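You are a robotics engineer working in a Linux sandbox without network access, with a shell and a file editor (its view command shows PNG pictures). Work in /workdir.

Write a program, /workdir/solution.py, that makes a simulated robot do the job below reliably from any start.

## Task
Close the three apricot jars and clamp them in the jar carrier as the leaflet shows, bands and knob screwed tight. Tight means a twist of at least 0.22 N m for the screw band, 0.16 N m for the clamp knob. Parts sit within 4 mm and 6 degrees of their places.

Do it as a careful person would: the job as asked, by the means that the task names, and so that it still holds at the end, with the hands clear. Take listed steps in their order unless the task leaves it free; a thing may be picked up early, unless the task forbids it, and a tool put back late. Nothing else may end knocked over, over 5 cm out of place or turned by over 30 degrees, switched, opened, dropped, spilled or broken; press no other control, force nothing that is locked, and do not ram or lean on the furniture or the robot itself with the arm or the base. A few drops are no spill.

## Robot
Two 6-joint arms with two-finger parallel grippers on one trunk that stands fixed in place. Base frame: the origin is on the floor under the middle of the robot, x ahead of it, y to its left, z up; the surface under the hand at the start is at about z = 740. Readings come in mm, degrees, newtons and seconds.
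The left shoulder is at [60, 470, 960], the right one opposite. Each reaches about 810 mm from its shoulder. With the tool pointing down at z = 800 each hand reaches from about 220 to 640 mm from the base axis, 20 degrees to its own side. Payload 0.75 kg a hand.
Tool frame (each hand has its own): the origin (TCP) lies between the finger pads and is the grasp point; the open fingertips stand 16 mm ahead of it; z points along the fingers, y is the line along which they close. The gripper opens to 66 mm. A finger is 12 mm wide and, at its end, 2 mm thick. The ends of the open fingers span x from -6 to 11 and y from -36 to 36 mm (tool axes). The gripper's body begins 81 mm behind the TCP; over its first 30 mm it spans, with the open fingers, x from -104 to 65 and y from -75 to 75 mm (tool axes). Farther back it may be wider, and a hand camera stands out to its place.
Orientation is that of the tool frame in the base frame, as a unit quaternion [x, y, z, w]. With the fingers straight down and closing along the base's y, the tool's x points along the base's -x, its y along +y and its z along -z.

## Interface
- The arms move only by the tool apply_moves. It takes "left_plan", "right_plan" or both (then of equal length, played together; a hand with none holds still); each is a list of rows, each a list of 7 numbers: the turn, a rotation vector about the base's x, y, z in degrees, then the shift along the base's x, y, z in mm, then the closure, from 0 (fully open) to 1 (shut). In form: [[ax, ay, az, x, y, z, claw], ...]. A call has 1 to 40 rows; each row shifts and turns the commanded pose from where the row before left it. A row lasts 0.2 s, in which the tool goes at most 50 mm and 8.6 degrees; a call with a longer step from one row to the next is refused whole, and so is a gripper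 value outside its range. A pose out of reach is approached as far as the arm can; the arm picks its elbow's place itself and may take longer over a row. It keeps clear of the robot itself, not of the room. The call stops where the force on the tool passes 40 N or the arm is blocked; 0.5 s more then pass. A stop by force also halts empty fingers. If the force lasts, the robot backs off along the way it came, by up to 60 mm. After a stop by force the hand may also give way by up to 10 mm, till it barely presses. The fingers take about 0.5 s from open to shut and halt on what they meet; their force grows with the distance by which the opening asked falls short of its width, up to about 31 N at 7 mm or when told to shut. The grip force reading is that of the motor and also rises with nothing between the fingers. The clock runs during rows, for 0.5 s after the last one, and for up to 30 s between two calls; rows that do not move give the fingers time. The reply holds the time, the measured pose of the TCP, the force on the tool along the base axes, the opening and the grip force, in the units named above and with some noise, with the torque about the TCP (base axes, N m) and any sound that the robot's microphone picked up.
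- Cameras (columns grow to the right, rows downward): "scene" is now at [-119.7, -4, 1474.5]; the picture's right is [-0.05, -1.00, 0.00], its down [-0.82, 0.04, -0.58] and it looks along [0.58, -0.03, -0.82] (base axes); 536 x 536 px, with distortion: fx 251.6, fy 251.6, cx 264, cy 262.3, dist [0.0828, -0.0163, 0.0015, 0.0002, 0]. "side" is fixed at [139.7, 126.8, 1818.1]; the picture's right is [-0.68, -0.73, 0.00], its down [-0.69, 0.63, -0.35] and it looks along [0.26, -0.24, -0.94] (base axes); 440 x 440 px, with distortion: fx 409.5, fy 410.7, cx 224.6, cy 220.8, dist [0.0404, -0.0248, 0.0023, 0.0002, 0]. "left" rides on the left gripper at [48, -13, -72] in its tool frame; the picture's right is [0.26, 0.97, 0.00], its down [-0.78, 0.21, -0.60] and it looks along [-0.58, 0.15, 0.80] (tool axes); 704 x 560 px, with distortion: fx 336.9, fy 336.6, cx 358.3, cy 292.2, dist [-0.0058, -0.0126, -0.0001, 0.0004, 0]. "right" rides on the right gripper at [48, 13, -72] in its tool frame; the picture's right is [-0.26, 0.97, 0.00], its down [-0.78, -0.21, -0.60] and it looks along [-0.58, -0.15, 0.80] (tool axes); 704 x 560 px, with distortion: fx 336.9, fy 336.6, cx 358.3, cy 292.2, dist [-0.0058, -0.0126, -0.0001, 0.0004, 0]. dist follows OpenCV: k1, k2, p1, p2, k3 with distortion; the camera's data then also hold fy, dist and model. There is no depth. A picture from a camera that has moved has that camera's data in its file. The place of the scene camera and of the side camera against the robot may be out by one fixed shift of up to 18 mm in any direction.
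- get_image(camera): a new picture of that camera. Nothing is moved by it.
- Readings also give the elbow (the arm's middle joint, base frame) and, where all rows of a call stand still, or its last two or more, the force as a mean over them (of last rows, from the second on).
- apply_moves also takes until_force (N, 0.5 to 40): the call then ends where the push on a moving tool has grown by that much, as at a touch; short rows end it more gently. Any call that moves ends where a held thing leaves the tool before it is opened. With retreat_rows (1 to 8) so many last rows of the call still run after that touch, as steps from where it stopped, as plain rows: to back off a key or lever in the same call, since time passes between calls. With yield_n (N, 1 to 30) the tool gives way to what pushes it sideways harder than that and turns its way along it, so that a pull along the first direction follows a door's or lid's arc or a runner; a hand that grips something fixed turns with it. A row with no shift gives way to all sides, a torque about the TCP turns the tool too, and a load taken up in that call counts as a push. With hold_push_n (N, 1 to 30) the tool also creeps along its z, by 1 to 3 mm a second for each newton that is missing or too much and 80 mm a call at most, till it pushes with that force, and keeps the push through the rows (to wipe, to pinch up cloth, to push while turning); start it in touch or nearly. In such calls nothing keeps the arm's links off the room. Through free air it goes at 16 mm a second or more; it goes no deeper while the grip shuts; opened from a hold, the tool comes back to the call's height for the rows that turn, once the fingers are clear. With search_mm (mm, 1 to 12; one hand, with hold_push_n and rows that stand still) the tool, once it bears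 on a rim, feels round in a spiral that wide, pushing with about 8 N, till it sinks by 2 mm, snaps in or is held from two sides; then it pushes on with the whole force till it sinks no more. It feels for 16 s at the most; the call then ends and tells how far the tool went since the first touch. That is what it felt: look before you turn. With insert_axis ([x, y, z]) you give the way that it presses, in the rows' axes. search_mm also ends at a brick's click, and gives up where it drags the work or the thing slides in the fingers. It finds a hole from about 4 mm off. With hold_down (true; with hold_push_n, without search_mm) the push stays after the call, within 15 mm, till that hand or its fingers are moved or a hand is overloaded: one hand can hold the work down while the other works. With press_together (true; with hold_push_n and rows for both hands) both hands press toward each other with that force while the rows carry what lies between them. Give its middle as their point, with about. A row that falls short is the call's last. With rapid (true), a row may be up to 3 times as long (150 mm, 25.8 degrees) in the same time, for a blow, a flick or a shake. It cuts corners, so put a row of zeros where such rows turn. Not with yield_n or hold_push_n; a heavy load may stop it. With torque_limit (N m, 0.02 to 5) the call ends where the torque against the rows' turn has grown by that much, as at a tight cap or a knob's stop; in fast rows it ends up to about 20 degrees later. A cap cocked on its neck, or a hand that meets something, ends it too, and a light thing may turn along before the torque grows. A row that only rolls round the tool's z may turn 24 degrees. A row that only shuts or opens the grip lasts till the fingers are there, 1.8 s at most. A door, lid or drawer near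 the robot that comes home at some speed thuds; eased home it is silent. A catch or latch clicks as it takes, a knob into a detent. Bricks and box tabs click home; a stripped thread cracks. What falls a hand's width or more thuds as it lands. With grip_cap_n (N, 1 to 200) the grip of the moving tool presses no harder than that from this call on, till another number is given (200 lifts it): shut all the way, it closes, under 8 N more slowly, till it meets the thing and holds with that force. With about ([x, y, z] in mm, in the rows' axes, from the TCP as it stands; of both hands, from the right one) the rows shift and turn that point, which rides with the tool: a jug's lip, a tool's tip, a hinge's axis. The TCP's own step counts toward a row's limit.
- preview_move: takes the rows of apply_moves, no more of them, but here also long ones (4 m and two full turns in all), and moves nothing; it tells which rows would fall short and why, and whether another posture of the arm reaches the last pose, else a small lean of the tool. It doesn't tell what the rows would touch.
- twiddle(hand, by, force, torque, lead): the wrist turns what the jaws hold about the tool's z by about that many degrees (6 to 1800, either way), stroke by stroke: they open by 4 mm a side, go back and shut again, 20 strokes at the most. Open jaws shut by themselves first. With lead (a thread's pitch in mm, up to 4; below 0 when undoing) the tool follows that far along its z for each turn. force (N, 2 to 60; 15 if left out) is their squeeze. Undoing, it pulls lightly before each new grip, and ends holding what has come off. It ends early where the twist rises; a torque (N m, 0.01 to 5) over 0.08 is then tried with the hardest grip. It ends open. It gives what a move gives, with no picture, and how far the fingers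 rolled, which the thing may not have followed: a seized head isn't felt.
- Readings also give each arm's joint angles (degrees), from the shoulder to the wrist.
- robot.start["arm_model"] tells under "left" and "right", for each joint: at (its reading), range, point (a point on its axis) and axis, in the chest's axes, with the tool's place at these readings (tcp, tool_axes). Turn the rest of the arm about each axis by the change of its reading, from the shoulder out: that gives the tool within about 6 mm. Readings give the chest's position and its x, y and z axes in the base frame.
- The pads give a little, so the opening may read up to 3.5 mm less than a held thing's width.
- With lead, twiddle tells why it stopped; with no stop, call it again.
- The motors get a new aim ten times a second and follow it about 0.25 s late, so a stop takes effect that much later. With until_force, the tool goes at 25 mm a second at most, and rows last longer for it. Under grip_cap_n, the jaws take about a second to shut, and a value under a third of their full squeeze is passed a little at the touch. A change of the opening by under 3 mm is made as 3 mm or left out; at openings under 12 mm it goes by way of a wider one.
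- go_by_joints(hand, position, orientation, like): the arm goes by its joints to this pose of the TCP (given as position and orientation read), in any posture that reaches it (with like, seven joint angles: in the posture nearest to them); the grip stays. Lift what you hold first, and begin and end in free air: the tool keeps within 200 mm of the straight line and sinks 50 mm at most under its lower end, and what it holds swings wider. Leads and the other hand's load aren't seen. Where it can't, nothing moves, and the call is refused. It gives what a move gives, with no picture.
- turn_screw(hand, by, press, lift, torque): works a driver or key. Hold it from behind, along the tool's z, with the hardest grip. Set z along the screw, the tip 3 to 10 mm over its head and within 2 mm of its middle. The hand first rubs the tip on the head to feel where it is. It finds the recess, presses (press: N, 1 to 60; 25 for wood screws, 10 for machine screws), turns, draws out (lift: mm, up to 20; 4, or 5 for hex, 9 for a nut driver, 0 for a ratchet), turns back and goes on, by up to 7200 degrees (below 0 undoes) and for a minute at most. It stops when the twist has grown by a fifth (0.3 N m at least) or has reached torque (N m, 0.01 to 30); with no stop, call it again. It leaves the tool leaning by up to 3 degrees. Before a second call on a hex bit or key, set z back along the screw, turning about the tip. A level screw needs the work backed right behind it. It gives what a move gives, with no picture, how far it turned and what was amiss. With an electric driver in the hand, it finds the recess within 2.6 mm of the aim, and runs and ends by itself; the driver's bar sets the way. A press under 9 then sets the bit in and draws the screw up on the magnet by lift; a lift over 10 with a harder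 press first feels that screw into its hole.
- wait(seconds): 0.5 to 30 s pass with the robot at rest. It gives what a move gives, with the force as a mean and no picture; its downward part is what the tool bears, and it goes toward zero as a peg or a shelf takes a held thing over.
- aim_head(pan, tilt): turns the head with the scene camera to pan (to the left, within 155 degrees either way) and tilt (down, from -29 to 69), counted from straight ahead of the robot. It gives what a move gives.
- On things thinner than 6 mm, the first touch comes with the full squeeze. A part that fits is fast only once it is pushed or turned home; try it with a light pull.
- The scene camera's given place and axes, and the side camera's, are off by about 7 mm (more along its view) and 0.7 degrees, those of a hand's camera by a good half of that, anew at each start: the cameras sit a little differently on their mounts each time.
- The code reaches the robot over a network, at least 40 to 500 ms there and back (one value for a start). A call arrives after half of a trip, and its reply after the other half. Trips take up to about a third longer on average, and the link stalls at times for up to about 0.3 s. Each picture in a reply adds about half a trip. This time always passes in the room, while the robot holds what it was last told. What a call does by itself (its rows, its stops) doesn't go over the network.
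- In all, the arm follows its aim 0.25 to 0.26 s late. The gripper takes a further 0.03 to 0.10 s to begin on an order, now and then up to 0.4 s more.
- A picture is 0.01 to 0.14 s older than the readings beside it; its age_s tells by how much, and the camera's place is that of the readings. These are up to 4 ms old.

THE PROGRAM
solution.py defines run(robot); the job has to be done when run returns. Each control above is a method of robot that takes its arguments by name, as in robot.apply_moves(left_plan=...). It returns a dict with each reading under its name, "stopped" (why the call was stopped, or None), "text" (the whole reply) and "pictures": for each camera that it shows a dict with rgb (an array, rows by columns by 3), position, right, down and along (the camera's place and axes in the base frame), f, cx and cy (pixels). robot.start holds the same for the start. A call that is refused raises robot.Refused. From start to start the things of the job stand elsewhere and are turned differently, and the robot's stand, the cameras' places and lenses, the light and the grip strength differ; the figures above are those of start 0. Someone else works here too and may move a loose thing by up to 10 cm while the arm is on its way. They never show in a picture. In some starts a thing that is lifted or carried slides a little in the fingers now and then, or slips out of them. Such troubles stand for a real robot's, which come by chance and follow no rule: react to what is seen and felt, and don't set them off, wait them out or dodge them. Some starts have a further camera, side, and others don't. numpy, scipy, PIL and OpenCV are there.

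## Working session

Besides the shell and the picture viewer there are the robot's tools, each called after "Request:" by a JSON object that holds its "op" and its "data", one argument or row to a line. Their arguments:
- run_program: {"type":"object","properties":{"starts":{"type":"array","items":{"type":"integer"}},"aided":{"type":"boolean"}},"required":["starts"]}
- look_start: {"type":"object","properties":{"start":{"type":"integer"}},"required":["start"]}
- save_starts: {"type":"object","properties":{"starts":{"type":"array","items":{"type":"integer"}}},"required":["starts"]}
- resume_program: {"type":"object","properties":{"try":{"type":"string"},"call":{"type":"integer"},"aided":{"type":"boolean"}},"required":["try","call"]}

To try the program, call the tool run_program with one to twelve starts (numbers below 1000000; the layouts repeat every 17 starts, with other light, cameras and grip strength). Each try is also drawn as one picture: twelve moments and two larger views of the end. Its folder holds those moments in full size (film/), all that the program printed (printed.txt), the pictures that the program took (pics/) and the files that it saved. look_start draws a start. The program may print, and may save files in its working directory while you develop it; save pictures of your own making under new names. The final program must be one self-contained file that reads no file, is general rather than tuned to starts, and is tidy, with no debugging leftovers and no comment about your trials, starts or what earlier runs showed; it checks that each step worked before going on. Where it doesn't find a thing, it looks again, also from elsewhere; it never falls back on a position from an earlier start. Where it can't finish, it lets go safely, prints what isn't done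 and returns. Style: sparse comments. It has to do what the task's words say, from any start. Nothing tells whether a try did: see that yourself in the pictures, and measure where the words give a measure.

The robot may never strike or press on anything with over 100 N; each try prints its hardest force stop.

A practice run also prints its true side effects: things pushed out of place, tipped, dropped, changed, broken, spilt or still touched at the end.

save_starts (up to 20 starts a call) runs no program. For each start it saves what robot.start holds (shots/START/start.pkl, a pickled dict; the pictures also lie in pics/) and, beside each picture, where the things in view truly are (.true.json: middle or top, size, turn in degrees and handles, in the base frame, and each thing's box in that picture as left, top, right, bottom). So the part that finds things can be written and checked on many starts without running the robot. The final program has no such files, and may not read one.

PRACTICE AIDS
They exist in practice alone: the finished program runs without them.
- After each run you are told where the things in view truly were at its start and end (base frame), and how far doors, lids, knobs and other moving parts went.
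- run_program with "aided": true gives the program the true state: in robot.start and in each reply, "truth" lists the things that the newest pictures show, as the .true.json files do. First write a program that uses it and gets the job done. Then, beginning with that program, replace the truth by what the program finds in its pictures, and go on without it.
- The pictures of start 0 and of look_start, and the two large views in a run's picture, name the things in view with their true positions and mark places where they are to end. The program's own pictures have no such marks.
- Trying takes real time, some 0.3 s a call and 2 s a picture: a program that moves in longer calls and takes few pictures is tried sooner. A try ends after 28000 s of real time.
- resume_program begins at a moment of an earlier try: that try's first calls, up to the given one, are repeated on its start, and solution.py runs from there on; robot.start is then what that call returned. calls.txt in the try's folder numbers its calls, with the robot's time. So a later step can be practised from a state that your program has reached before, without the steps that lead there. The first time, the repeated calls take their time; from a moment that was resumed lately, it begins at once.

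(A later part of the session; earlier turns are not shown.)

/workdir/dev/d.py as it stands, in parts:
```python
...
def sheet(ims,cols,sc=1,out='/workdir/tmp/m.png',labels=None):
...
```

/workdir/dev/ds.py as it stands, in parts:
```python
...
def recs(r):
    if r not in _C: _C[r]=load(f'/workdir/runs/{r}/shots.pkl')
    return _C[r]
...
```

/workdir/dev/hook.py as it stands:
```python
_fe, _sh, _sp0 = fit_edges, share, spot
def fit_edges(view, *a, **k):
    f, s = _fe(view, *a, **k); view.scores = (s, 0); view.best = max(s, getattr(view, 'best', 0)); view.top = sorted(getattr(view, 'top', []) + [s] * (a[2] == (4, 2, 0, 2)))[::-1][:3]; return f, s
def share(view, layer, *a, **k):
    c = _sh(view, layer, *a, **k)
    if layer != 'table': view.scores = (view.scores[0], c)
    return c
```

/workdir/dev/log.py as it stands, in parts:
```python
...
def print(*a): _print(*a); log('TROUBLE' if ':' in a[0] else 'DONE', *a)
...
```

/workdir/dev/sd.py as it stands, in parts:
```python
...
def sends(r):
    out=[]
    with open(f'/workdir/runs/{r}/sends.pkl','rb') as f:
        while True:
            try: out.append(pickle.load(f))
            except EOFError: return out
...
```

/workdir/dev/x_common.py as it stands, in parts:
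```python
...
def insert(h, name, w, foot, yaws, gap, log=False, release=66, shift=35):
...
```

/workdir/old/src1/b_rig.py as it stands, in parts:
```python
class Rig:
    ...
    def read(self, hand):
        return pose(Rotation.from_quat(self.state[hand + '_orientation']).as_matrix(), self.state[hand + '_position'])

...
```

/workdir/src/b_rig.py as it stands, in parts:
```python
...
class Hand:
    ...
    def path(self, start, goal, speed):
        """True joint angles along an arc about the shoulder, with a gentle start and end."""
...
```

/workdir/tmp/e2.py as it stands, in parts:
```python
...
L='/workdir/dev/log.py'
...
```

```bash
cd /workdir; ls runs/056_start80/pics | head -5; ls runs/056_start80/pics | wc -l; ls runs/056_start80/film; cat dev/ds.py | head -50; python - <<'E'
import sys; sys.path.insert(0,'dev')
from sd import *
for r,t0,t1 in (('056_start80',655,695),('056_start84',748,776)):
    print(r)
    for d in sends(r):
        if t0<=d['t1']<=t1: print('%.0f %s %-22s'%(d['t1'],d['side'][0],'/'.join(d['names'][-3:])[-22:]),'p',d['p'].round(1),'w',d['w'],'F',d['F'].round(),'lead',(d['c1']-d['a1']).round(1),d['stopped'] or '')
E
```

```text
000_left.json
000_left.png
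000_right.json
000_right.png
000_scene.json
546
00_0s.png
01_34s.png
02_86s.png
03_136s.png
04_215s.png
05_316s.png
06_486s.png
07_667s.png
08_837s.png
09_979s.png
10_1206s.png
11_1409s.png
exec(open('/workdir/dev/d.py').read())
FULL=['041_start%d'%s for s in (0,3,5,8,9,10,12,14)]+['035_start1','035_start11','032_start2']
PART=['041_start%d'%s for s in (4,7,13,16)]+['040_start6','036_start15']
_C={}
def recs(r):
    if r not in _C: _C[r]=load(f'/workdir/runs/{r}/shots.pkl')
    return _C[r]
def pick(what=None,kind=None,tag='',runs=FULL,held=None):
    for r in runs:
        for w,v,a in recs(r):
            if (what is None or w==what) and tag in v.tag and (kind is None or a[0]==kind) and (held is None or a[3]==held):
                v.run=r.split('start')[1]; yield v,a
def first(it,k=0):
    d={}
    for v,a in it: d.setdefault(v.run,[]).append((v,a))
    return [x[min(k,len(x)-1)] for x in d.values()]
def crop(v,p,r,img=None):
    img=v.rgb if img is None else img; c=v.project(p).round().astype(int)
    img=np.pad(img,[(400,400),(400,400)]+[(0,0)]*(img.ndim-2)); return img[c[1]-r+400:c[1]+r+400,c[0]-r+400:c[0]+r+400]
056_start80
655 r put_on/offer/move      p [ 357.1    0.4  871. ] w 52.4 F [ 1.  3.  3.] lead [ 0.1  0.2 -0.9 -0.1  0.   0.3] 
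657 r set_on/settle/nudge    p [ 357.2    1.4  866.1] w 52.4 F [ -8. -14.  -0.] lead [ 0.1 -0.2 -0.9 -0.1 -0.2  0.2] 
659 r set_on/settle/nudge    p [ 356.9    1.5  870.5] w 52.4 F [-0. -1. -6.] lead [-0.  -1.8 -1.1  0.2  0.  -0.2] 
661 r set_on/settle/nudge    p [ 356.9    2.8  867.6] w 52.4 F [ -7. -11.   0.] lead [-0.  -0.1 -0.8  0.  -0.2 -0.3] 
662 r set_on/settle/nudge    p [ 357.6    2.7  870.6] w 52.4 F [13. 20. -1.] lead [-0.1 -2.3  0.2 -0.1 -0.9  0.1] 
664 r set_on/settle/nudge    p [ 356.9    2.1  866.8] w 52.4 F [ -8. -11.  -0.] lead [-0.1 -0.5 -0.5  0.1 -0.3 -0. ] 
666 r set_on/settle/nudge    p [ 358.2    3.3  871.5] w 52.4 F [11. 20. -1.] lead [ 0.  -2.  -0.2 -0.2 -0.3 -0. ] 
667 r set_on/settle/nudge    p [ 357.4    2.2  868.5] w 52.4 F [ 3.  4.  3.] lead [-0.  -0.  -1.   0.   0.3  0.1] 
669 r set_on/settle/nudge    p [ 357.3    2.1  870. ] w 52.4 F [ 2.  5. -0.] lead [-0.  -1.1 -0.7  0.2  0.  -0.3] 
670 r set_on/settle/nudge    p [ 356.7    1.8  867.5] w 52.4 F [ -8. -13.   0.] lead [-0.  -0.1 -0.9 -0.   0.1  0.1] 
672 r set_on/settle/nudge    p [ 357.     2.1  869.9] w 52.4 F [ -5. -10.  -3.] lead [-0.  -1.2 -0.4 -0.  -0.4  0.4] 
674 r set_on/settle/nudge    p [ 357.8    3.   870.3] w 52.4 F [12. 18. -1.] lead [-0.  -2.1 -0.2  0.  -0.3  0.2] 
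675 r set_on/settle/nudge    p [ 356.9    1.3  865.6] w 52.4 F [ -9. -13.  -1.] lead [-0.  -0.3 -0.9  0.   0.2 -0.2] 
677 r set_on/lower/nudge     p [ 357.2    2.1  862.2] w 52.4 F [ -6. -11.   1.] lead [-0.  -0.3 -0.5 -0.  -0.4 -0.2] 
679 r set_on/lower/nudge     p [ 357.2    2.8  861.3] w 52.4 F [11. 19. -1.] lead [-0.  -2.2  0.2 -0.1 -0.6 -0.2] 
680 r set_on/lower/nudge     p [ 357.2    2.2  858.5] w 52.4 F [ -7. -11.  -0.] lead [-0.  -0.2 -0.6 -0.2  0.  -0.2] 
682 r set_on/lower/nudge     p [ 356.9    2.4  857.7] w 52.4 F [12. 19. -2.] lead [-0.  -2.3  0.4 -0.1 -1.  -0.2] 
684 r set_on/lower/nudge     p [ 356.6    1.4  854.9] w 52.4 F [-3. -3.  2.] lead [-0.2 -0.1 -0.9 -0.2 -0.  -0.2] 
685 r set_on/lower/nudge     p [ 356.7    2.2  853.5] w 52.4 F [-11. -18.   2.] lead [-0.1 -0.2 -0.4 -0.  -0.6  0. ] 
687 r fit/put_on/release     p [ 357.5    3.2  857. ] w 52.4 F [-6. -9. -2.] lead [-0.  -1.2 -0.1  0.  -0.7  0. ] 
688 r put_on/release/grip    p [ 357.5    3.3  857.2] w 64.4 F [-0.  1. -1.] lead [-0.  -1.2 -0.1  0.  -0.7  0. ] 
690 r put_on/rise/move       p [ 358.7    5.   934.3] w 64.4 F [ 1.  2. -5.] lead [-0.  -2.5  0.2  0.  -0.7 -0.3] 
692 r n_carrier/inspect/grip p [ 358.8    4.9  935.2] w 64.4 F [ 2.  2. -5.] lead [-0.  -2.4  0.2  0.1 -0.7 -0.3] 
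693 r inspect/travel/move    p [ 355.5    3.4  932.2] w 64.4 F [ 13.  21.   2.] lead [-0.3 -2.6  0.9  0.1 -0.9 -0.4] 
694 r run/let_go/release     p [ 355.7    3.5  932.8] w 64.4 F [ -6. -10.  -5.] lead [-0.  -1.4  0.  -0.1 -0.6 -0.1] 
056_start84
748 r put_on/offer/move      p [ 355.2    3.6  869.7] w 52.9 F [ 1.  2.  3.] lead [ 0.2  0.1 -1.3 -0.   0.6  0. ] 
750 r set_on/settle/nudge    p [ 356.1    4.1  866.4] w 52.9 F [-4. -7.  2.] lead [-0.1 -0.2 -1.3 -0.2  0.3 -0.1] 
752 r set_on/settle/nudge    p [ 357.1    3.8  870.3] w 52.9 F [ 7. 12. -4.] lead [ 0.  -2.  -1.1 -0.1  0.1  0.2] 
753 r set_on/settle/nudge    p [ 356.6    3.8  866.8] w 52.9 F [ -8. -14.   0.] lead [ 0.1 -0.2 -1.3 -0.1  0.3  0.4] 
755 r set_on/lower/nudge     p [ 357.6    5.9  863.1] w 52.9 F [ 0.  0.  1.] lead [ 0.1 -0.5 -0.5 -0.2  0.1  0.1] 
756 r set_on/lower/nudge     p [ 357.8    4.7  863.8] w 52.9 F [12. 18. -0.] lead [ 0.1 -1.9 -0.4 -0.1 -0.1 -0.1] 
758 r set_on/lower/nudge     p [ 356.8    4.1  858.2] w 52.9 F [-2. -3.  2.] lead [ 0.1 -0.  -1.4  0.   0.5  0.1] 
760 r set_on/lower/nudge     p [ 356.7    4.   855.5] w 52.9 F [ -8. -12.   1.] lead [ 0.1 -0.  -1.3  0.   0.2 -0.1] 
761 r set_on/lower/nudge     p [ 356.7    5.2  856.3] w 52.9 F [ 11.  18.   0.] lead [ 0.1 -2.  -0.4 -0.  -0.2 -0.1] 
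763 r set_on/lower/nudge     p [ 357.3    5.1  855.2] w 52.9 F [ -9. -15.   5.] lead [-0.   0.4 -1.3 -0.2  0.3 -0.1] 
764 r set_on/lower/nudge     p [ 357.2    5.   854.9] w 52.9 F [-2. -4.  5.] lead [ 0.1 -0.  -0.9 -0.2  0.3 -0. ] 
766 r set_on/lower/nudge     p [ 357.5    5.2  855.2] w 52.9 F [ 10.  16.   2.] lead [ 0.1 -2.  -0.  -0.1 -0.5 -0.2] 
767 r fit/put_on/release     p [ 357.6    5.3  855.4] w 52.9 F [-0.  1. -1.] lead [ 0.1 -1.  -1.5 -0.2  0.7  0.1] 
768 r put_on/release/grip    p [ 357.7    5.4  855.6] w 64.0 F [ 1.  3. -1.] lead [ 0.1 -1.  -1.5 -0.2  0.7  0.2] 
770 r put_on/rise/move       p [ 357.5    4.4  925.7] w 64.0 F [ -6. -13.  -5.] lead [ 0.1 -0.3 -2.1 -0.2  0.8 -0. ] 
773 r n_carrier/inspect/grip p [ 358.1    5.3  926.9] w 64.0 F [-1. -2. -1.] lead [ 0.1 -0.3 -1.9 -0.1  0.9 -0. ] 
774 r inspect/travel/move    p [ 357.7    3.3  933.7] w 64.0 F [ 9. 15. -2.] lead [ 0.  -2.4  0.   0.  -0.3 -0.4] 
775 r run/let_go/release     p [ 358.1    3.9  933.9] w 64.0 F [  8.  11.   1.] lead [ 0.1 -1.2 -1.2 -0.1  0.5 -0. ] 
```

```bash
cd /workdir; cat dev/d.py | head -40; ls runs/056_start80/pics | sed -n '240,262p' | tr '\n' ' '; sed -n '425,440p' runs/056_start80/calls.txt | cut -c1-160
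```

```text
import pickle,json,glob,sys,time
for f in ('a_geom','b_rig','c_dots','d_sight','e_plan'): exec(open(f'/workdir/src/{f}.py').read())
exec(open('/workdir/dev/hook.py').read())
_refine=EdgeFit.refine
np.set_printoptions(precision=1, suppress=True, linewidth=200)
def V(d): v=View.__new__(View); v.__dict__.update(d); return v
def layout(n):
    T={}
    for f in glob.glob(f'/workdir/shots/{n}/pics/*.true.json'):
        j=json.load(open(f)); j=j if isinstance(j,list) else j['things']
        for t in j: T[(t['name'],tuple(t['centre']))]=t
    return list(T.values())
def as_things(truth):
    out=[]
    for t in truth:
        k=t['name'].split()[-1]
        if k not in SHAPES: continue
        p=np.array(t['centre'],float)-UP*SHAPES[k].height/2; y=t['yaw']+90
        if k=='star': p=p-16.1*heading(y)
        out.append(Thing(k,upright(p,y)))
    return out
def sheet(ims,cols,sc=1,out='/workdir/tmp/m.png',labels=None):
    ims=[cv2.resize(np.ascontiguousarray(i),None,fx=sc,fy=sc,interpolation=cv2.INTER_AREA if sc<1 else cv2.INTER_LINEAR) for i in ims]
    H=max(i.shape[0] for i in ims);W=max(i.shape[1] for i in ims); o=np.zeros(((len(ims)+cols-1)//cols*H,cols*W,3),np.uint8)
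    for k,i in enumerate(ims):
        if i.ndim==2: i=np.dstack([i]*3)
        i=np.ascontiguousarray(np.clip(i,0,255).astype(np.uint8))
        if labels: cv2.putText(i,str(labels[k]),(3,13),0,.45,(255,255,0),1)
        o[k//cols*H:k//cols*H+i.shape[0],k%cols*W:k%cols*W+i.shape[1]]=i
    cv2.imwrite(out,o[...,::-1])
def load(run):
    f=open(glob.glob(f'/workdir/runs/{run:03d}_*/shots.pkl')[0] if isinstance(run,int) else run,'rb'); out=[]; pics={}
    while True:
        try: what,d,args=pickle.load(f)
        except Exception: break
        if 'png' in d: pics[d['n']]=d.pop('png')
        v=Lazy.__new__(Lazy); v.__dict__.update(d); v.png=pics[d['n']]; out.append((what,v,args))
    return out
class Lazy(View):
    def __getattr__(self,k):
452_right.png 455_right.json 455_right.png 457_right.json 457_right.png 462_right.json 462_right.png 464_right.json 464_right.png 466_right.json 466_right.png 468_right.json 468_right.png 488_right.json 488_right.png 494_right.json 494_right.png 500_left.json 500_left.png 503_left.json 503_left.png 505_left.json 505_left.png 425 662.2 s apply_moves
426 663.9 s apply_moves
427 665.5 s apply_moves
428 667.2 s apply_moves
429 668.8 s apply_moves
430 670.5 s apply_moves
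431 672.1 s apply_moves
432 673.8 s apply_moves
433 675.4 s apply_moves
434 677.1 s apply_moves
435 678.7 s apply_moves
436 680.4 s apply_moves
437 682.0 s apply_moves
438 683.7 s apply_moves
439 685.4 s apply_moves
440 685.6 s get_image
```

```bash
cd /workdir; cat > dev/x30.py <<'E'
exec(open('/workdir/dev/ds.py').read())
def views(r):
    d={}
    for w,v,a in recs(r): d.setdefault(v.n,v)
    return d
if __name__=='__main__':
    ims=[];L=[]
    for spec in sys.argv[3:]:
        r,ns=spec.split(':'); D=views(r)
        for n in ns.split(','): ims.append(D[int(n)].rgb); L.append(r[-2:]+' '+n+' '+D[int(n)].tag[-28:])
    sheet(ims,int(sys.argv[1]),float(sys.argv[2]),labels=L)
E
python dev/x30.py 3 .8 056_start80:122,123,124 056_start84:137,138,139
```

```text
(no output)
```

View /workdir/tmp/m.png

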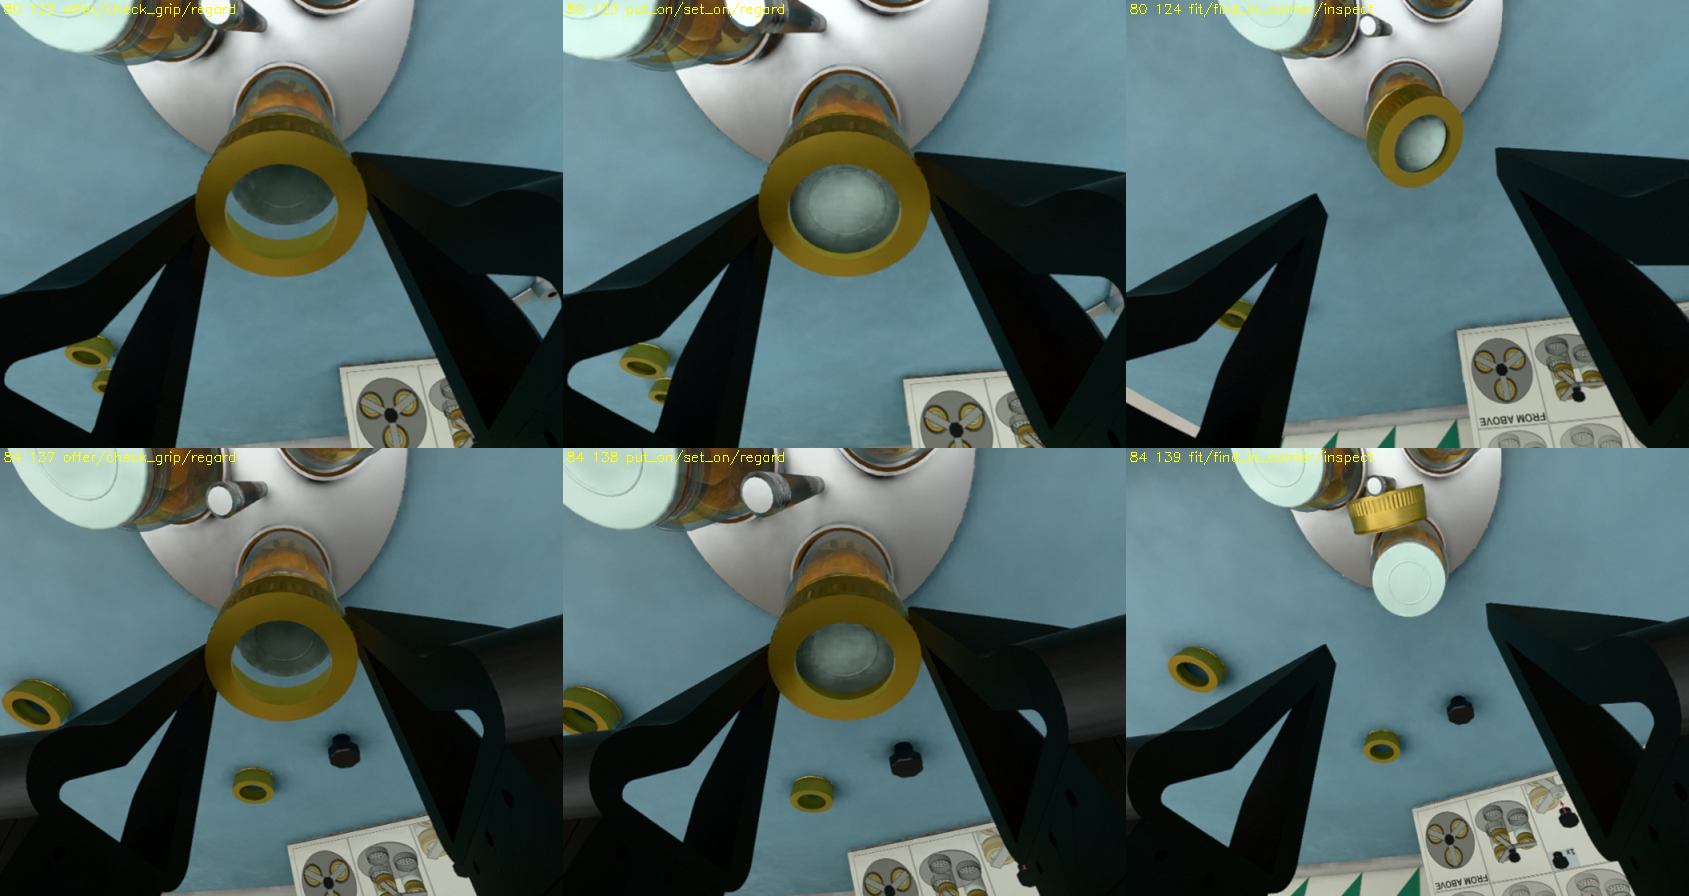

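```bash
cd /workdir; python dev/x30.py 3 .8 056_start88:191,194,210 056_start82:189,190,191;  python - <<'E'
import sys; sys.path.insert(0,'dev')
from sd import *
for r,t0,t1 in (('056_start82',1644,1702),):
    print(r)
    for d in sends(r):
        if t0<=d['t1']<=t1: print('%.0f %s %-22s'%(d['t1'],d['side'][0],'/'.join(d['names'][-3:])[-22:]),'p',d['p'].round(1),'w',d['w'],'F',d['F'].round(),'Mz',d['M'][2],'lead',(d['c1']-d['a1']).round(1),d['stopped'] or '')
E
grep -h "does not sit\|not in its place\|askew" runs/0{49,50,51,53,55}_*/printed.txt | sort | uniq -c
```

```text
056_start82
1644 r put_on/offer/move      p [ 306.4    5.   908.1] w 34.5 F [ 1.  2.  3.] Mz -0.02 lead [-0.1 -0.  -0.7 -0.3  0.2  0.2] 
1650 r set_on/settle/move     p [ 311.     3.2  905.5] w 34.5 F [ 4.  5. -3.] Mz 0.0 lead [ 0.3 -2.  -0.3 -0.1 -0.1 -0.1] 
1652 r set_on/settle/nudge    p [ 309.7    2.8  901.3] w 34.5 F [-2. -6.  0.] Mz 0.04 lead [ 0.3 -0.4 -0.8  0.3  0.4  0.2] 
1654 r set_on/settle/nudge    p [ 306.9    4.6  903.7] w 34.5 F [ 3.  4. -5.] Mz -0.01 lead [ 0.1 -2.4 -0.3  0.2 -0.1 -0. ] 
1655 r set_on/settle/nudge    p [ 307.6    5.6  904. ] w 34.5 F [ 3.  5. -1.] Mz -0.05 lead [ 0.1 -1.2 -0.7  0.   0.3 -0.2] 
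1657 r set_on/settle/nudge    p [ 307.3    5.1  904.4] w 34.5 F [-2. -6. -2.] Mz 0.03 lead [ 0.1 -1.2 -0.7  0.1  0.3  0.1] 
1658 r set_on/settle/nudge    p [ 307.2    5.1  904.5] w 34.5 F [  6.  13.   1.] Mz 0.05 lead [ 0.1 -1.2 -0.8  0.2  0.4  0.2] 
1660 r set_on/settle/nudge    p [ 307.2    4.8  904.5] w 34.5 F [  8.  13.   1.] Mz 0.03 lead [ 0.1 -1.2 -0.8  0.3  0.5  0.3] 
1662 r set_on/settle/nudge    p [ 307.     4.7  904.5] w 34.5 F [ 6. 12. -0.] Mz 0.03 lead [ 0.1 -1.2 -0.8  0.3  0.4  0.3] 
1663 r set_on/settle/nudge    p [ 306.9    4.7  904.6] w 34.5 F [ 2.  6. -1.] Mz 0.03 lead [ 0.2 -1.2 -0.8  0.2  0.5  0.2] 
1665 r set_on/settle/nudge    p [ 306.7    4.6  904.5] w 34.5 F [  7.  14.   1.] Mz 0.02 lead [ 0.2 -1.2 -0.8  0.   0.4  0. ] 
1666 r set_on/lower/nudge     p [ 306.9    6.2  900.7] w 34.5 F [-3. -6.  1.] Mz -0.02 lead [ 0.1 -0.3 -0.8 -0.1  0.5  0.1] 
1668 r set_on/lower/nudge     p [ 305.9    5.3  899.8] w 34.5 F [ 9. 18. -0.] Mz -0.01 lead [-0.2 -2.  -0.2  0.3 -0.1 -0.4] 
1670 r set_on/lower/nudge     p [ 305.5    6.1  897.5] w 34.5 F [-2. -4.  1.] Mz 0.0 lead [-0.2 -0.2 -0.9  0.   0.6 -0.4] 
1678 r art_thread/stroke/roll p [ 303.8    5.9  894.6] w 34.2 F [ 1.  2.  5.] Mz 0.05 lead [-0.1 -0.  -0.5 -0.   0.5  0.5] 
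1680 r on/set_on/start_thread p [ 303.7    6.   894.6] w 34.2 F [-4. -7.  1.] Mz -0.02 lead [-0.1 -0.1 -0.7 -0.   0.8  0.4] 
1681 r on/set_on/start_thread p [ 303.6    5.8  894.6] w 34.2 F [-2. -6. -2.] Mz 0.05 lead [-0.1 -0.3 -0.9 -0.   1.   0.4] 
1682 r on/set_on/start_thread p [ 302.4    5.5  894.8] w 34.2 F [-5. -9. -3.] Mz 0.04 lead [-0.2 -0.3 -1.1 -0.   1.   0.4] 
1683 r on/set_on/start_thread p [ 300.8    5.1  894.5] w 34.2 F [ -6. -10.  -7.] Mz 0.0 lead [-0.4 -0.6 -1.1 -0.   0.8  0.3] 
1685 r on/set_on/start_thread p [ 300.5    4.7  894.5] w 34.2 F [ -7. -10.  -7.] Mz 0.03 lead [-0.4 -0.8 -1.1 -0.   0.7  0.3] 
1686 r on/set_on/start_thread p [ 300.3    4.3  894.6] w 34.2 F [-2. -2. -6.] Mz 0.03 lead [-0.4 -0.9 -1.3  0.   0.9  0.3] 
1687 r on/set_on/start_thread p [ 299.6    3.   894.7] w 34.2 F [ -7. -12. -10.] Mz 0.02 lead [-0.4 -1.  -1.5  0.   0.7  0.1] 
1688 r on/set_on/start_thread p [ 299.4    2.9  894.6] w 34.2 F [-3. -3. -9.] Mz 0.02 lead [-0.4 -1.1 -1.7 -0.   1.   0.2] 
1690 r on/set_on/start_thread p [ 298.7    1.5  894.8] w 34.2 F [ -8. -14. -13.] Mz 0.02 lead [-0.4 -1.2 -1.9 -0.   0.8  0.1] 
1691 r fit/put_on/release     p [ 298.5    1.4  894.6] w 34.2 F [ 0.  3. -2.] Mz -0.02 lead [-0.  -1.2 -0.9  0.   0.3  0. ] 
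1692 r put_on/release/grip    p [ 298.4    1.3  894.8] w 46.4 F [-0.  1. -2.] Mz 0.0 lead [-0.  -1.2 -0.9  0.   0.3  0. ] 
1694 r put_on/rise/move       p [ 297.2    1.   929.9] w 46.4 F [ 0.  1. -7.] Mz 0.03 lead [-0.1 -1.9 -1.7 -0.   0.7 -0.3] 
1695 r n_carrier/inspect/grip p [ 297.4    1.8  933.8] w 66.1 F [-1. -1. -6.] Mz -0.01 lead [-0.1 -1.8 -1.  -0.1  0.2 -0.3] 
1701 r inspect/travel/move    p [ 305.6    6.7  928.7] w 66.1 F [ -7. -14.  -2.] Mz -0.01 lead [-0.2 -0.6 -0.8  0.   0.1 -0.4] 
```

View /workdir/tmp/m.png

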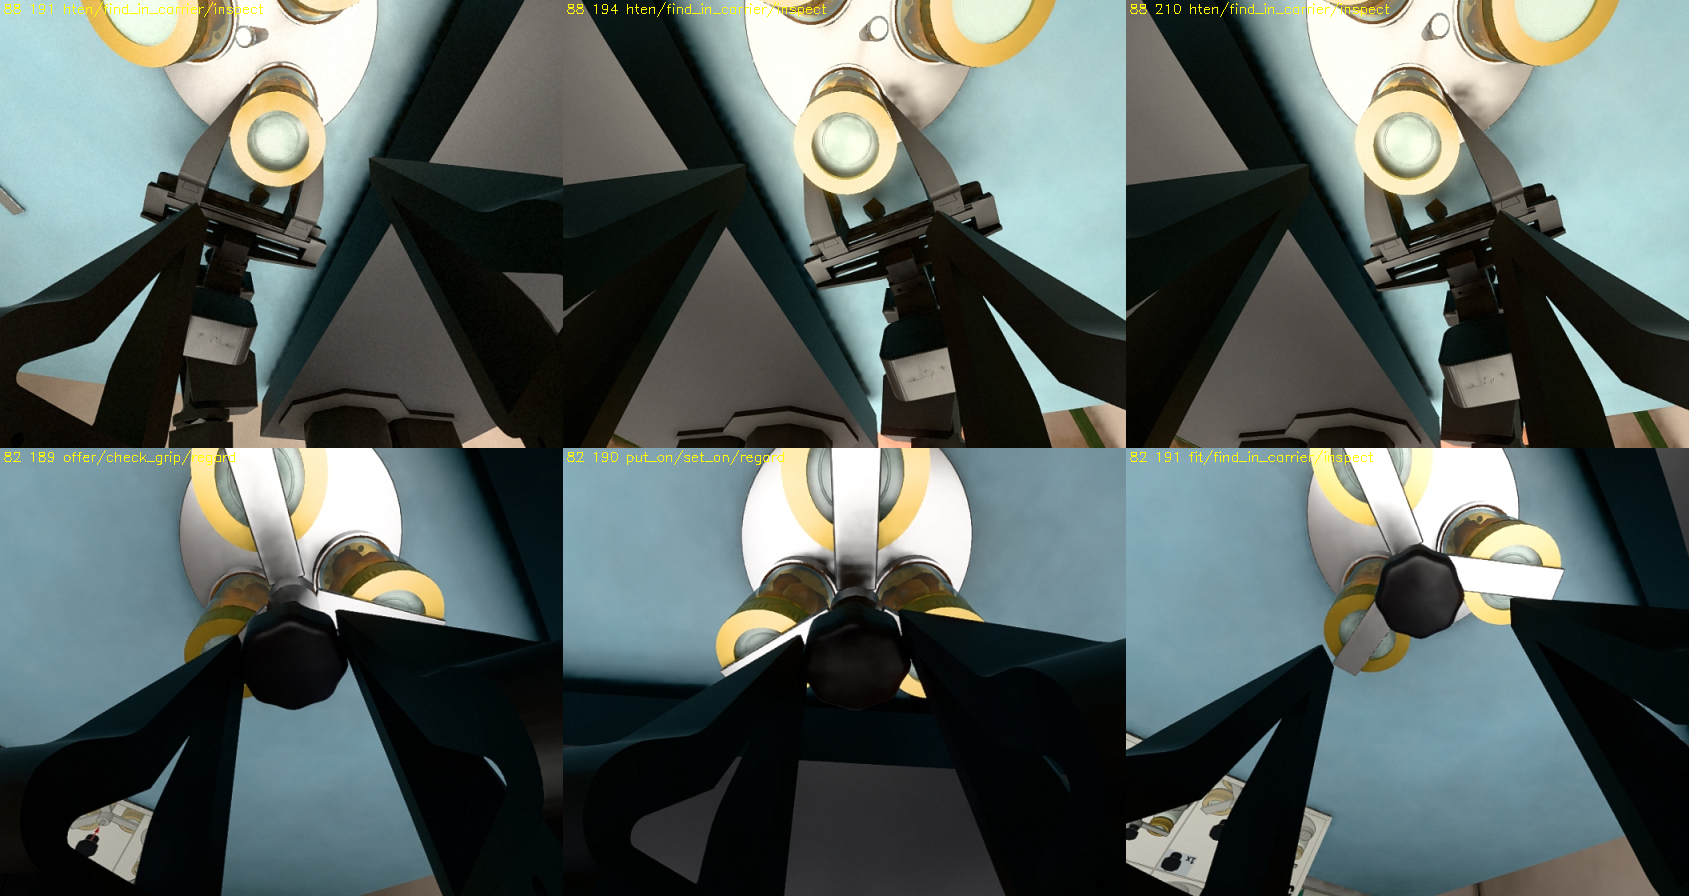

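```bash
cd /workdir; cat src/d_sight.py
```

```text
BASE = 172, 838    # the front and the top of the robot's base


def finger(opening, depths):
    """The corners of a finger's sections at these places along the tool's z."""
    back, front, inner, outer = (np.interp(depths, [-75, -55, -45, -20, 0, 16], sizes) for sizes in (
        [-24, -25, -31, -19, -10, -6], [19, 22, 29, 18, 12, 11], [8, 6, 5, 3, 1, 0], [27, 27, 27, 19, 10, 3]))
    return np.array([np.c_[x, opening / 2 + y, depths] for x in (back, 0 * back, front) for y in (inner, outer)])


@lru_cache(maxsize=1)
def finger_mask(view):
    mask = np.zeros(view.rgb.shape[:2], np.uint8)
    for span in ([16., 0], [0., -20], [-20., -45], [-45., -62]):
        for side in (1, -1):
            corners = apply(view.tool, finger(view.width, np.array(span)).reshape(-1, 3) * [1, side, 1])
            cv2.fillConvexPoly(mask, cv2.convexHull(view.project(corners).round().astype(np.int32)), 1)
    return cv2.dilate(mask, np.ones((3, 3))) > 0


def ramp(values, low, high):
    return np.clip((values - low) / (high - low), 0, 1)


def over_table(places):
    return (places[..., 0] > 200) & (places[..., 0] < 770) & (np.abs(places[..., 1]) < 660)


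def table_colour(view, rgb):
    """The colour that the table, the bluest thing there, has or would have at each pixel."""
    small = cv2.resize(rgb, None, fx=1 / 8, fy=1 / 8, interpolation=cv2.INTER_AREA)
    pixels = np.dstack(np.indices(small.shape[:2])[::-1]) * 8 + 4
    table, blueness = ~finger_mask(view)[4::8, 4::8], np.log(small[..., 2] / small[..., 0])
    for likely in (small[..., 1] > 45, over_table(view.on_plane(pixels, TABLE).reshape(small.shape))):
        if np.sum(table & likely) >= 30:
            table &= likely
    for level in (.85, .5):
        table &= np.abs(blueness - np.quantile(blueness[table], level, method='nearest')) < .11
    layers = np.dstack([small, np.ones_like(blueness)]) * table[..., None]
    sums = cv2.GaussianBlur(layers, (0, 0), 5) + .01 * layers.mean((0, 1))
    return cv2.resize(sums[..., :3] / sums[..., 3:], rgb.shape[1::-1])


@lru_cache(maxsize=1)
def analyse(view):
    """The slopes of brightness and warmth, and how much each pixel looks like each kind of thing."""
    rgb = cv2.GaussianBlur(view.rgb.astype(np.float32), (0, 0), .9) + 4
    table = table_colour(view, rgb)
    layers = np.dstack([rgb.mean(2), rgb[..., 0] - np.median(table[::8, ::8, 0] / table[::8, ::8, 2]) * rgb[..., 2]])
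    scale = 8 * (cv2.GaussianBlur(layers[..., 0], (0, 0), 6) + 21)
    relative = np.log(rgb / table)
    light, warmth = relative.mean(2), relative[..., 0] - relative[..., 2]
    golden = ramp(warmth, .45, .7) * ramp(light, -1.5, -1.1)
    grey = ramp(warmth, .08, .18) * ramp(warmth, .7, .5) * ramp(light, -.9, -.6)
    return {'slopes': np.dstack([cv2.Sobel(layers, -1, 1, 0), cv2.Sobel(layers, -1, 0, 1)]) / scale[..., None],
            'jar': golden, 'fallen jar': golden, 'band': golden, 'star': grey, 'carrier': grey + golden,
            'lid': grey * (1 + ramp(light, -.05, .15)) / 2, 'knob': ramp(light, -.3, -.8) * (1 - golden),
            'table': ramp(np.abs(warmth), .2, .1) * ramp(light, -1, -.7)}


# An edge is a row of place, direction, outward direction and cue. A cue holds the weights of brightness and warmth
# inside the edge, and whether their signs count.
ANY, WARM, DARK, BRIGHT = (1, 1, 0), (0, 1.5, 1), (-1, 0, 1), (1, 0, 1)


def edge_rows(places, directions, outward, cue):
    return np.hstack(np.broadcast_arrays(places, directions, outward, cue))


def ring(radius, z, cue, count=48, lobes=0.):
    angles = np.arange(count) * 360. / count
    out, wave = heading(angles), np.radians(8 * angles)[:, None]
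    return edge_rows((radius + lobes * np.cos(wave)) * out + z * UP,
                     (radius * heading(angles + 90) - 8 * lobes * np.sin(wave) * out) * 2 * np.pi / count, out, cue)


def line(start, end, outward, cue, count=8):
    return edge_rows(np.linspace(start, end, count), (end - start) / count, outward, cue)


def contour(eye, radius, low, high, cue, count=48, lobes=0., ends=(1, 1)):
    """The outline of an upright cylinder as it is seen from the eye."""
    parts = [np.zeros((0, 12))]
    for z, cap in np.array([(low, -1), (high, 1)])[np.flatnonzero(ends)]:
        rim = ring(radius, z, cue, count, lobes)
        rim = rim[(rim[:, 6:9] @ eye > radius) != (cap * (eye[2] - z) > 0)]
        parts.append(rim + cap * np.eye(12)[8])
    if flat(eye) > radius and high - low > 11:
        for side in (-1, 1):
            out = heading(bearing(eye) + side * np.degrees(np.arccos(radius / flat(eye))))
            parts.append(line(radius * out + low * UP, radius * out + high * UP, out, cue, int((high - low) / 5) + 2))
    return np.vstack(parts)


def jar_edges(eye):
    syrup = ring(19.2, 80, WARM) if eye[2] > 110 else contour(eye, 19.2, 79, 80, WARM, ends=(0, 1))
    return [syrup, contour(eye, 25.3, 4.5, 66, WARM, ends=(1, 0)),
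            contour(eye, 28, 1, 67, ANY, ends=(1, 0)), contour(eye, 22.9, 77.5, 89, ANY, 32, ends=(0, 1))]


def star_edges(_):
    parts = [ring(11.9, 15.7, ANY, 32), ring(4.68, 15.7, ANY, 24)]
    for angle in (0., 120., 240.):
        out, side = heading(angle), heading(angle + 90)
        root, tip = 16 * out + 3 * UP, 79.5 * out + 3 * UP
        parts += [line(root + 8.75 * way, tip - 3 * out + 8.75 * way, way, ANY) for way in (side, -side)]
        parts.append(line(tip - 5 * side, tip + 5 * side, out, ANY, 3))
    return parts


def carrier_edges(eye):
    plate = contour(eye, 87.8, -.7, 5.5, WARM, 120)
    plate = plate[~is_hidden(eye, plate[:, :3], [Thing('well', pose(place=well)) for well in WELLS])]
    rim, dot = np.vstack([ring(30.8, 23, DARK, 24), ring(32.6, 23, BRIGHT, 24)]), ring(2.15, 8, DARK, 4)
    at_rim = DOTS + (eye - DOTS) * 16 / (eye[2] - 8)
    return [plate, ring(3.4, 131.3, ANY, 12), contour(eye, 3.9, 20, 128, ANY, ends=(0, 0)),
            *(rim + np.r_[place, np.zeros(9)] for place in WELLS),
            *(dot + np.r_[place, np.zeros(9)] for place in DOTS[flat(at_rim - WELLS.repeat(19, 0)) < 27])]


EDGES = {
    'carrier': carrier_edges,
    'jar': jar_edges,
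    'lid': lambda eye: [contour(eye, 22.5, 8.5, 12.7, ANY, 64)],
    'band': lambda eye: [ring(26.9, 20, ANY), ring(17.85, 20, ANY)],
    'star': star_edges,
    'knob': lambda eye: [contour(eye, 16.75, 18.3, 28.2, DARK, 80, .55)],
}
SOLIDS = {'jar': (28, 1, 88), 'lid': (21.5, 1, 12), 'band': (26, 1, 19), 'star': (11, 1, 15), 'knob': (16, 17, 26),
          'well': (33, 5, 24), 'arm': (10, -3, 0)}    # radius, bottom and top of what blocks the sight


def is_hidden(eye, places, things):
    """Which places have one of the things between them and the eye."""
    hidden = np.zeros(len(places), bool)
    for kind, frame in things:
        if kind in SOLIDS:
            radius, low, high = SOLIDS[kind]
            start, ends = apply(np.linalg.inv(frame), eye), apply(np.linalg.inv(frame), places)
            rays = ends - start
            rises = np.where(rays[:, 2] == 0, 1e-9, rays[:, 2])
            first, last = np.sort(([[low], [high]] - start[2]) / rises, 0).clip(0, 1)
            nearest = np.clip(-rays[:, :2] @ start[:2] / (flat(rays) ** 2 + 1e-9), first, last)
            hidden |= (first < last) & (flat(start + nearest[:, None] * rays) < radius)
    return hidden


def in_sight(view, places, blockers):
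    pixels = view.project(places).round().astype(int)
    seen = np.all((pixels > 4) & (pixels < np.array(view.rgb.shape[1::-1]) - 5), 1)
    seen[seen] = ~finger_mask(view)[tuple(pixels[seen].T[::-1])] & ~is_hidden(view.pose[:3, 3], places[seen], blockers)
    return seen


def visible_edges(view, parts, frame, blockers):
    """Places, pixels, outward normals, cues and lengths of the edges in sight; the parts are given in the frame."""
    eye, found = view.pose[:3, 3], []
    things = [Thing(kind, frame @ local) for kind, local in parts]
    for thing in things:
        rows = np.vstack(EDGES[thing.kind](apply(np.linalg.inv(thing.frame), eye)))
        rows[:, :9] = (rows[:, :9].reshape(-1, 3) @ thing.frame[:3, :3].T).reshape(-1, 9)
        rows[:, :3] += thing.frame[:3, 3]
        others = [other for other in things + blockers if other is not thing or thing.kind == 'star']
        found.append(rows[in_sight(view, rows[:, :3], others)])
    places, directions, outward, cues = np.split(np.vstack(found), 4, 1)
    pixels = view.project(places)
    normals = (view.project(places + .01 * directions) - pixels) @ [[0, 1], [-1, 0]]
    normals *= np.sign(np.sum(normals * (view.project(places + outward) - pixels), 1))[:, None]
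    lengths = flat(normals) + 1e-9
    return places, pixels, normals / lengths[:, None], cues, lengths


def edge_strength(slopes, pixels, normals, cues):
    """How well the picture shows each edge at each of its pixels."""
    found = cv2.remap(slopes, pixels.astype(np.float32), None, cv2.INTER_LINEAR)
    x, y = normals.T[..., None, None]
    across, along = (np.where(cues[:, 2:], np.sum(part * cues[:, None, :2], -1), flat(part))
                     for part in (-found[..., :2] * x - found[..., 2:] * y, found[..., :2] * y - found[..., 2:] * x))
    return np.maximum(across - .5 * np.abs(along), 0)


class EdgeFit:
    """Matches the edges of some parts to a view; a change is a shift and a turn of their guessed frame."""

    def __init__(self, view, parts, guess, spread, blockers):
        self.view, self.parts, self.guess, self.blockers = view, parts, guess, list(blockers)
        self.slopes = analyse(view)['slopes']
        self.spread = np.array(spread, float)[[0, 0, 1, 2, 2, 3]] + 1e-3
        self.pivot = apply(guess @ parts[0].frame, UP * SHAPES[parts[0].kind].height * .7)

    def frame(self, change):
        return pose(turn(change[3:]), self.pivot + change[:3]) @ shifted(self.guess, -self.pivot)

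    def sample(self, change):
        places, pixels, normals, cues, lengths = visible_edges(self.view, self.parts, self.frame(change), self.blockers)
        if len(pixels) < 15:
            raise LookupError
        steps = [*np.eye(3), *(np.cross(np.radians(axis), places - self.pivot - change[:3]) for axis in np.eye(3))]
        motion = np.stack([self.view.project(places + step) - pixels for step in steps], -1)
        return pixels, normals, cues, lengths / lengths.sum(), motion

    def search(self):
        """The best change on a coarse grid."""
        pixels, normals, cues, weights, motion = self.sample(np.zeros(6))
        blurred = cv2.GaussianBlur(self.slopes, (0, 0), 1.6)
        pace = 2.1 / np.maximum(np.sqrt(np.mean(np.einsum('ni,nij->nj', normals, motion) ** 2, 0)), 1e-3)
        counts = (3 * self.spread / pace).astype(int) * [1, 1, 1, 0, 0, 1]
        grid = np.stack(np.meshgrid(*[np.arange(-n, n + 1) * step for n, step in zip(counts, pace)]), -1).reshape(-1, 6)
        grid, scores = grid[np.linalg.norm(grid / self.spread, axis=1) < 3.2], []
        for part in np.array_split(grid, len(grid) * len(pixels) // 100000 + 1):
            strength = edge_strength(blurred, pixels[:, None] + part @ motion.transpose(0, 2, 1), normals, cues)
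            scores.append(weights @ (strength / (strength + .015)) - .006 * np.sum((part / self.spread) ** 2, 1))
        return grid[np.argmax(np.concatenate(scores))]

    def refine(self, change, reaches):
        """Draws the edges to the nearest ones in the picture; gives a score, the share that is seen and the frame."""
        for reach in reaches:
            pixels, normals, cues, weights, motion = self.sample(change)
            offsets, motion = np.linspace(-reach, reach, 33), np.einsum('ni,nij->nj', normals, motion)
            strength = edge_strength(self.slopes, pixels[:, None] + offsets[:, None] * normals[:, None], normals, cues)
            peaks = strength * (strength >= ndimage.maximum_filter1d(strength, 3, 1))
            peaks[:, [0, -1]] = 0
            best = np.argmax(peaks / (peaks + .02) * np.exp(-.5 * (offsets / reach) ** 2), 1)
            peaks, misses = peaks[np.arange(len(best)), best], offsets[best]
            for _ in range(4):
                trust = weights * len(weights) / 2 * peaks / (peaks + .02) / (1 + (3 * misses / reach) ** 2)
                step = np.linalg.solve(motion.T * trust @ motion + np.diag(self.spread ** -2),
                                       motion.T * trust @ offsets[best] - change / self.spread ** 2)
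                misses = offsets[best] - motion @ step
            change = change + step
        score = weights @ (peaks / (peaks + .01) * np.exp(-.5 * misses ** 2))
        support = weights @ ((peaks > .0086) & (np.abs(misses) < 1.3))
        return score - .004 * np.sum((change / self.spread) ** 2), support, self.frame(change)


def fit_edges(view, parts, guess, spread, blockers=()):
    """The frame near the guess whose edges match the picture, and the share of them that is seen."""
    fit = EdgeFit(view, parts, guess, spread, blockers)
    sight = np.r_[fit.pivot - view.pose[:3, 3], 0, 0, 0]
    try:
        change = fit.search()
        results = [fit.refine(change, (8, 6, 4, 3, 2, 2))]
        if spread[1] > 2:    # edges that run side by side also match at wrong distances
            starts = [np.zeros(6), *(change + sight / np.linalg.norm(sight) * step for step in (-8, -4, 0, 4))]
            results += [fit.refine(start, (4, 3, 3, 2, 2)) for start in starts]
    except LookupError:
        return guess, 0.
    _, support, frame = max(results, key=lambda result: result[0])
    return frame, support


def circles(*sizes):
    return np.vstack([radius * heading(np.arange(0., 360, 20)) + z * UP for radius, z in sizes])


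LYING = pose(turn([0, 90, 0]), [-48, 0, 28])    # a fallen jar, in the frame under its middle


def model(kind):
    return [Thing('jar', LYING) if kind == 'fallen jar' else Thing(kind, np.eye(4))]


# Points of a thing that show its colour, points around it that show the table, the share of its edges that has to be
# seen from far and from near, and the turns in which it is sought.
Looks = namedtuple('Looks', 'own around far near yaws')
LOOKS = {
    'jar': Looks(circles((18, 12), (12, 40), (17, 70)), circles((40, 10), (38, 70)), .4, .45, [0]),
    'fallen jar': Looks(box((-35, 19), (-18, 18), (28, 28), step=9), circles((40, 28)) * [1.5, 1, 1],
                        .5, .58, range(0, 360, 15)),
    'lid': Looks(circles((9, 13), (18, 13)), circles((32, 6)), .65, .55, [0]),
    'band': Looks(circles((22.4, 20)), circles((38, 10)), .8, .7, [0]),
    'knob': Looks(circles((7, 28), (13, 25)), circles((27, 18)), .5, .45, [0]),
    'star': Looks(np.vstack([reach * WELLS + 3 * UP for reach in np.linspace(.35, 1.4, 8)]),
                  np.vstack([reach * WELLS @ turn(UP * side) for reach in (.7, 1.3) for side in (-60, -30, 30)]),
                  .7, .6, range(0, 120, 10)),
}
GRID = np.dstack(np.broadcast_arrays(*np.ogrid[140:840:3., -740:740:3.], TABLE))


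def share(view, layer, places, blockers=()):
    """How much the places in sight look like the layer."""
    pixels = view.project(places[in_sight(view, places, blockers)]).round().astype(int)
    return analyse(view)[layer][tuple(pixels.T[::-1])].sum() / max(len(pixels), .25 * len(places))


def fit_thing(view, kind, guess, spread, blockers=()):
    """A spread tells how far the guess may be off: sideways and up in mm, and its tilt in degrees."""
    return fit_edges(view, model(kind), guess, (*spread, 12 if kind == 'knob' else 4), blockers)


def both_ways(kind, frame):
    return [frame, frame @ upright([-8, 0, 0], 180)] if kind == 'fallen jar' else [frame]


def measure(view, kind, guess, spread):
    """The frame of a thing that is near the guess, or None."""
    frame, support = max((fit_thing(view, kind, way, spread) for way in both_ways(kind, guess)), key=lambda fit: fit[1])
    return frame if support > LOOKS[kind].near and share(view, kind, apply(frame, LOOKS[kind].own)) > .2 else None


def measure_load(view, load):
    """The load with the grip that the view shows, in which it may have slid down; None if it is not seen."""
    fits = []
    for drop in np.arange(0, SHAPES[load.kind].height / 2.5, 6):
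        fits.append(fit_thing(view, load.kind, shifted(view.tool @ load.frame, -UP * drop), (3, 3, 3)))
        if fits[-1][1] > .75:
            break
    frame, support = max(fits, key=lambda fit: fit[1])
    return Thing(load.kind, np.linalg.inv(view.tool) @ frame) if support > LOOKS[load.kind].near else None


def top_view(view, layer, z, unseen):
    pixels = view.project(GRID + z * UP).astype(np.float32)
    layer = np.where(finger_mask(view), np.float32(unseen), layer)
    return cv2.remap(layer, pixels, None, cv2.INTER_LINEAR, borderValue=unseen)


def match_points(view, layer, points, yaws, unseen):
    """For each turn and each place of the grid, how much these points around it look like the layer."""
    scores = np.zeros((len(yaws), *GRID.shape[:2]), np.float32)
    for z in np.unique(points[:, 2]):
        plane = top_view(view, analyse(view)[layer], z, unseen)
        for score, yaw in zip(scores, yaws):
            kernel, cells = np.zeros((61, 61), np.float32), points[points[:, 2] == z] @ turn(-UP * yaw) / 3 + 30.5
            np.add.at(kernel, tuple(cells.astype(int).T[:2]), 1 / len(points))
            score += cv2.filter2D(plane, -1, kernel)
    return scores


def candidates(view, kind):
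    own, around, *_, yaws = LOOKS[kind]
    scores = match_points(view, kind, own, yaws, .2) ** 2 * match_points(view, 'table', around, yaws, .6)
    near = flat(GRID - view.pose[:3, 3]) < 1.3 * (view.pose[2, 3] - TABLE)
    best = cv2.GaussianBlur(scores.max(0), (0, 0), 1.2) * over_table(GRID) * near
    for row, column in np.argwhere((best > .35) & (best == ndimage.maximum_filter(best, 17))):
        yield from both_ways(kind, upright(GRID[row, column], yaws[scores[:, row, column].argmax()]))


def overlap(thing, other):
    """Whether two finds cannot both be there."""
    cores = [apply(frame, box((-20, 16), (0, 0), (0, 0)) if kind == 'fallen jar' else [0 * UP])
             for kind, frame in (thing, other)]
    reach = sum({'star': 14, 'fallen jar': 25}.get(kind, .9 * SHAPES[kind].radius) for kind, _ in (thing, other))
    return flat(cores[0][:, None] - cores[1]).min() < (80 if thing.kind == other.kind == 'star' else reach)


def is_same(thing, other):
    aligned = thing.kind != 'fallen jar' or thing.frame[:3, 0] @ other.frame[:3, 0] > .9
    return thing.kind == other.kind and gap(thing.frame, other.frame) < 18 and aligned


def finds_in(view, known):
    for kind, looks in LOOKS.items():
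        for guess in candidates(view, kind):
            frame, match = fit_thing(view, kind, guess, (3, 1, 0), known)
            own, itself = apply(frame, looks.own), [Thing(part, frame @ local) for part, local in model(kind)]
            match *= share(view, kind, own, known) * in_sight(view, own, known).mean()
            apart = share(view, 'table', apply(frame, looks.around), itself)
            thing = Thing(kind, on_table(frame))
            if match > looks.far and apart > .62 and not any(overlap(thing, other) for other in known):
                yield match, thing


def spot(views, known):
    """The things on the table that the views show beside the known ones, the surest first."""
    def votes(find):
        match, thing = find
        return sum(max([0, *(vote for vote, other in seen if is_same(thing, other))]) for seen in finds), match

    finds, things = [list(finds_in(view, known)) for view in views], []
    for _, thing in sorted(sum(finds, []), key=votes, reverse=True):
        if not any(overlap(thing, other) for other in things):
            things.append(thing)
    return things


def seat_of(kind, well):
    """A part's place in the carrier's frame."""
    return pose(place=UP * SEAT[kind] + (0 if well is None else WELLS[well]))


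def measure_carrier(view, guess, fitted, load=None):
    blockers = [Thing(kind, guess @ seat_of(kind, well)) for kind, well in fitted]
    blockers += [Thing(load.kind, view.tool @ load.frame)] if load else []
    blockers += [Thing('arm', frame @ pose(place=place))
                 for kind, frame in blockers if kind == 'star' for place in LOOKS[kind].own]
    for yaw in (0, 10, -10, 20, -20):
        frame, support = fit_edges(view, model('carrier'), guess @ upright(0 * UP, yaw), (4, 1.5, .4, 2), blockers)
        if support > .55:
            return frame
    return None


def find_carrier(views, fitted, yaw):
    """The widest thing on the table, turned so that its wells and what stands in them match."""
    sums = sum(np.array([top_view(view, layer, 6, 0) for layer in (analyse(view)['carrier'], np.float32(1))])
               / np.linalg.norm(GRID - view.pose[:3, 3], axis=2) ** 4 for view in views)
    disc = cv2.getStructuringElement(cv2.MORPH_ELLIPSE, (59, 59))
    cover = cv2.filter2D((sums[0] / (sums[1] + 1e-13) - .4) * over_table(GRID), -1, disc / disc.sum())
    if cover.max() < .1:
        raise Trouble('the carrier was not found')
    middle = GRID.reshape(-1, 3)[cover.argmax()]
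    view = max(views, key=lambda view: in_sight(view, middle + DOTS, []).mean() - flat(middle - view.pose[:3, 3]) / 1e3)
    parts = model('carrier') + [Thing(kind, seat_of(kind, well)) for kind, well in fitted]
    fits = [fit_edges(view, parts, upright(middle, yaw + more), (4, 2, 0, 2)) for more in range(-60, 60, 10)]
    return max(fits, key=lambda fit: fit[1])[0]
```

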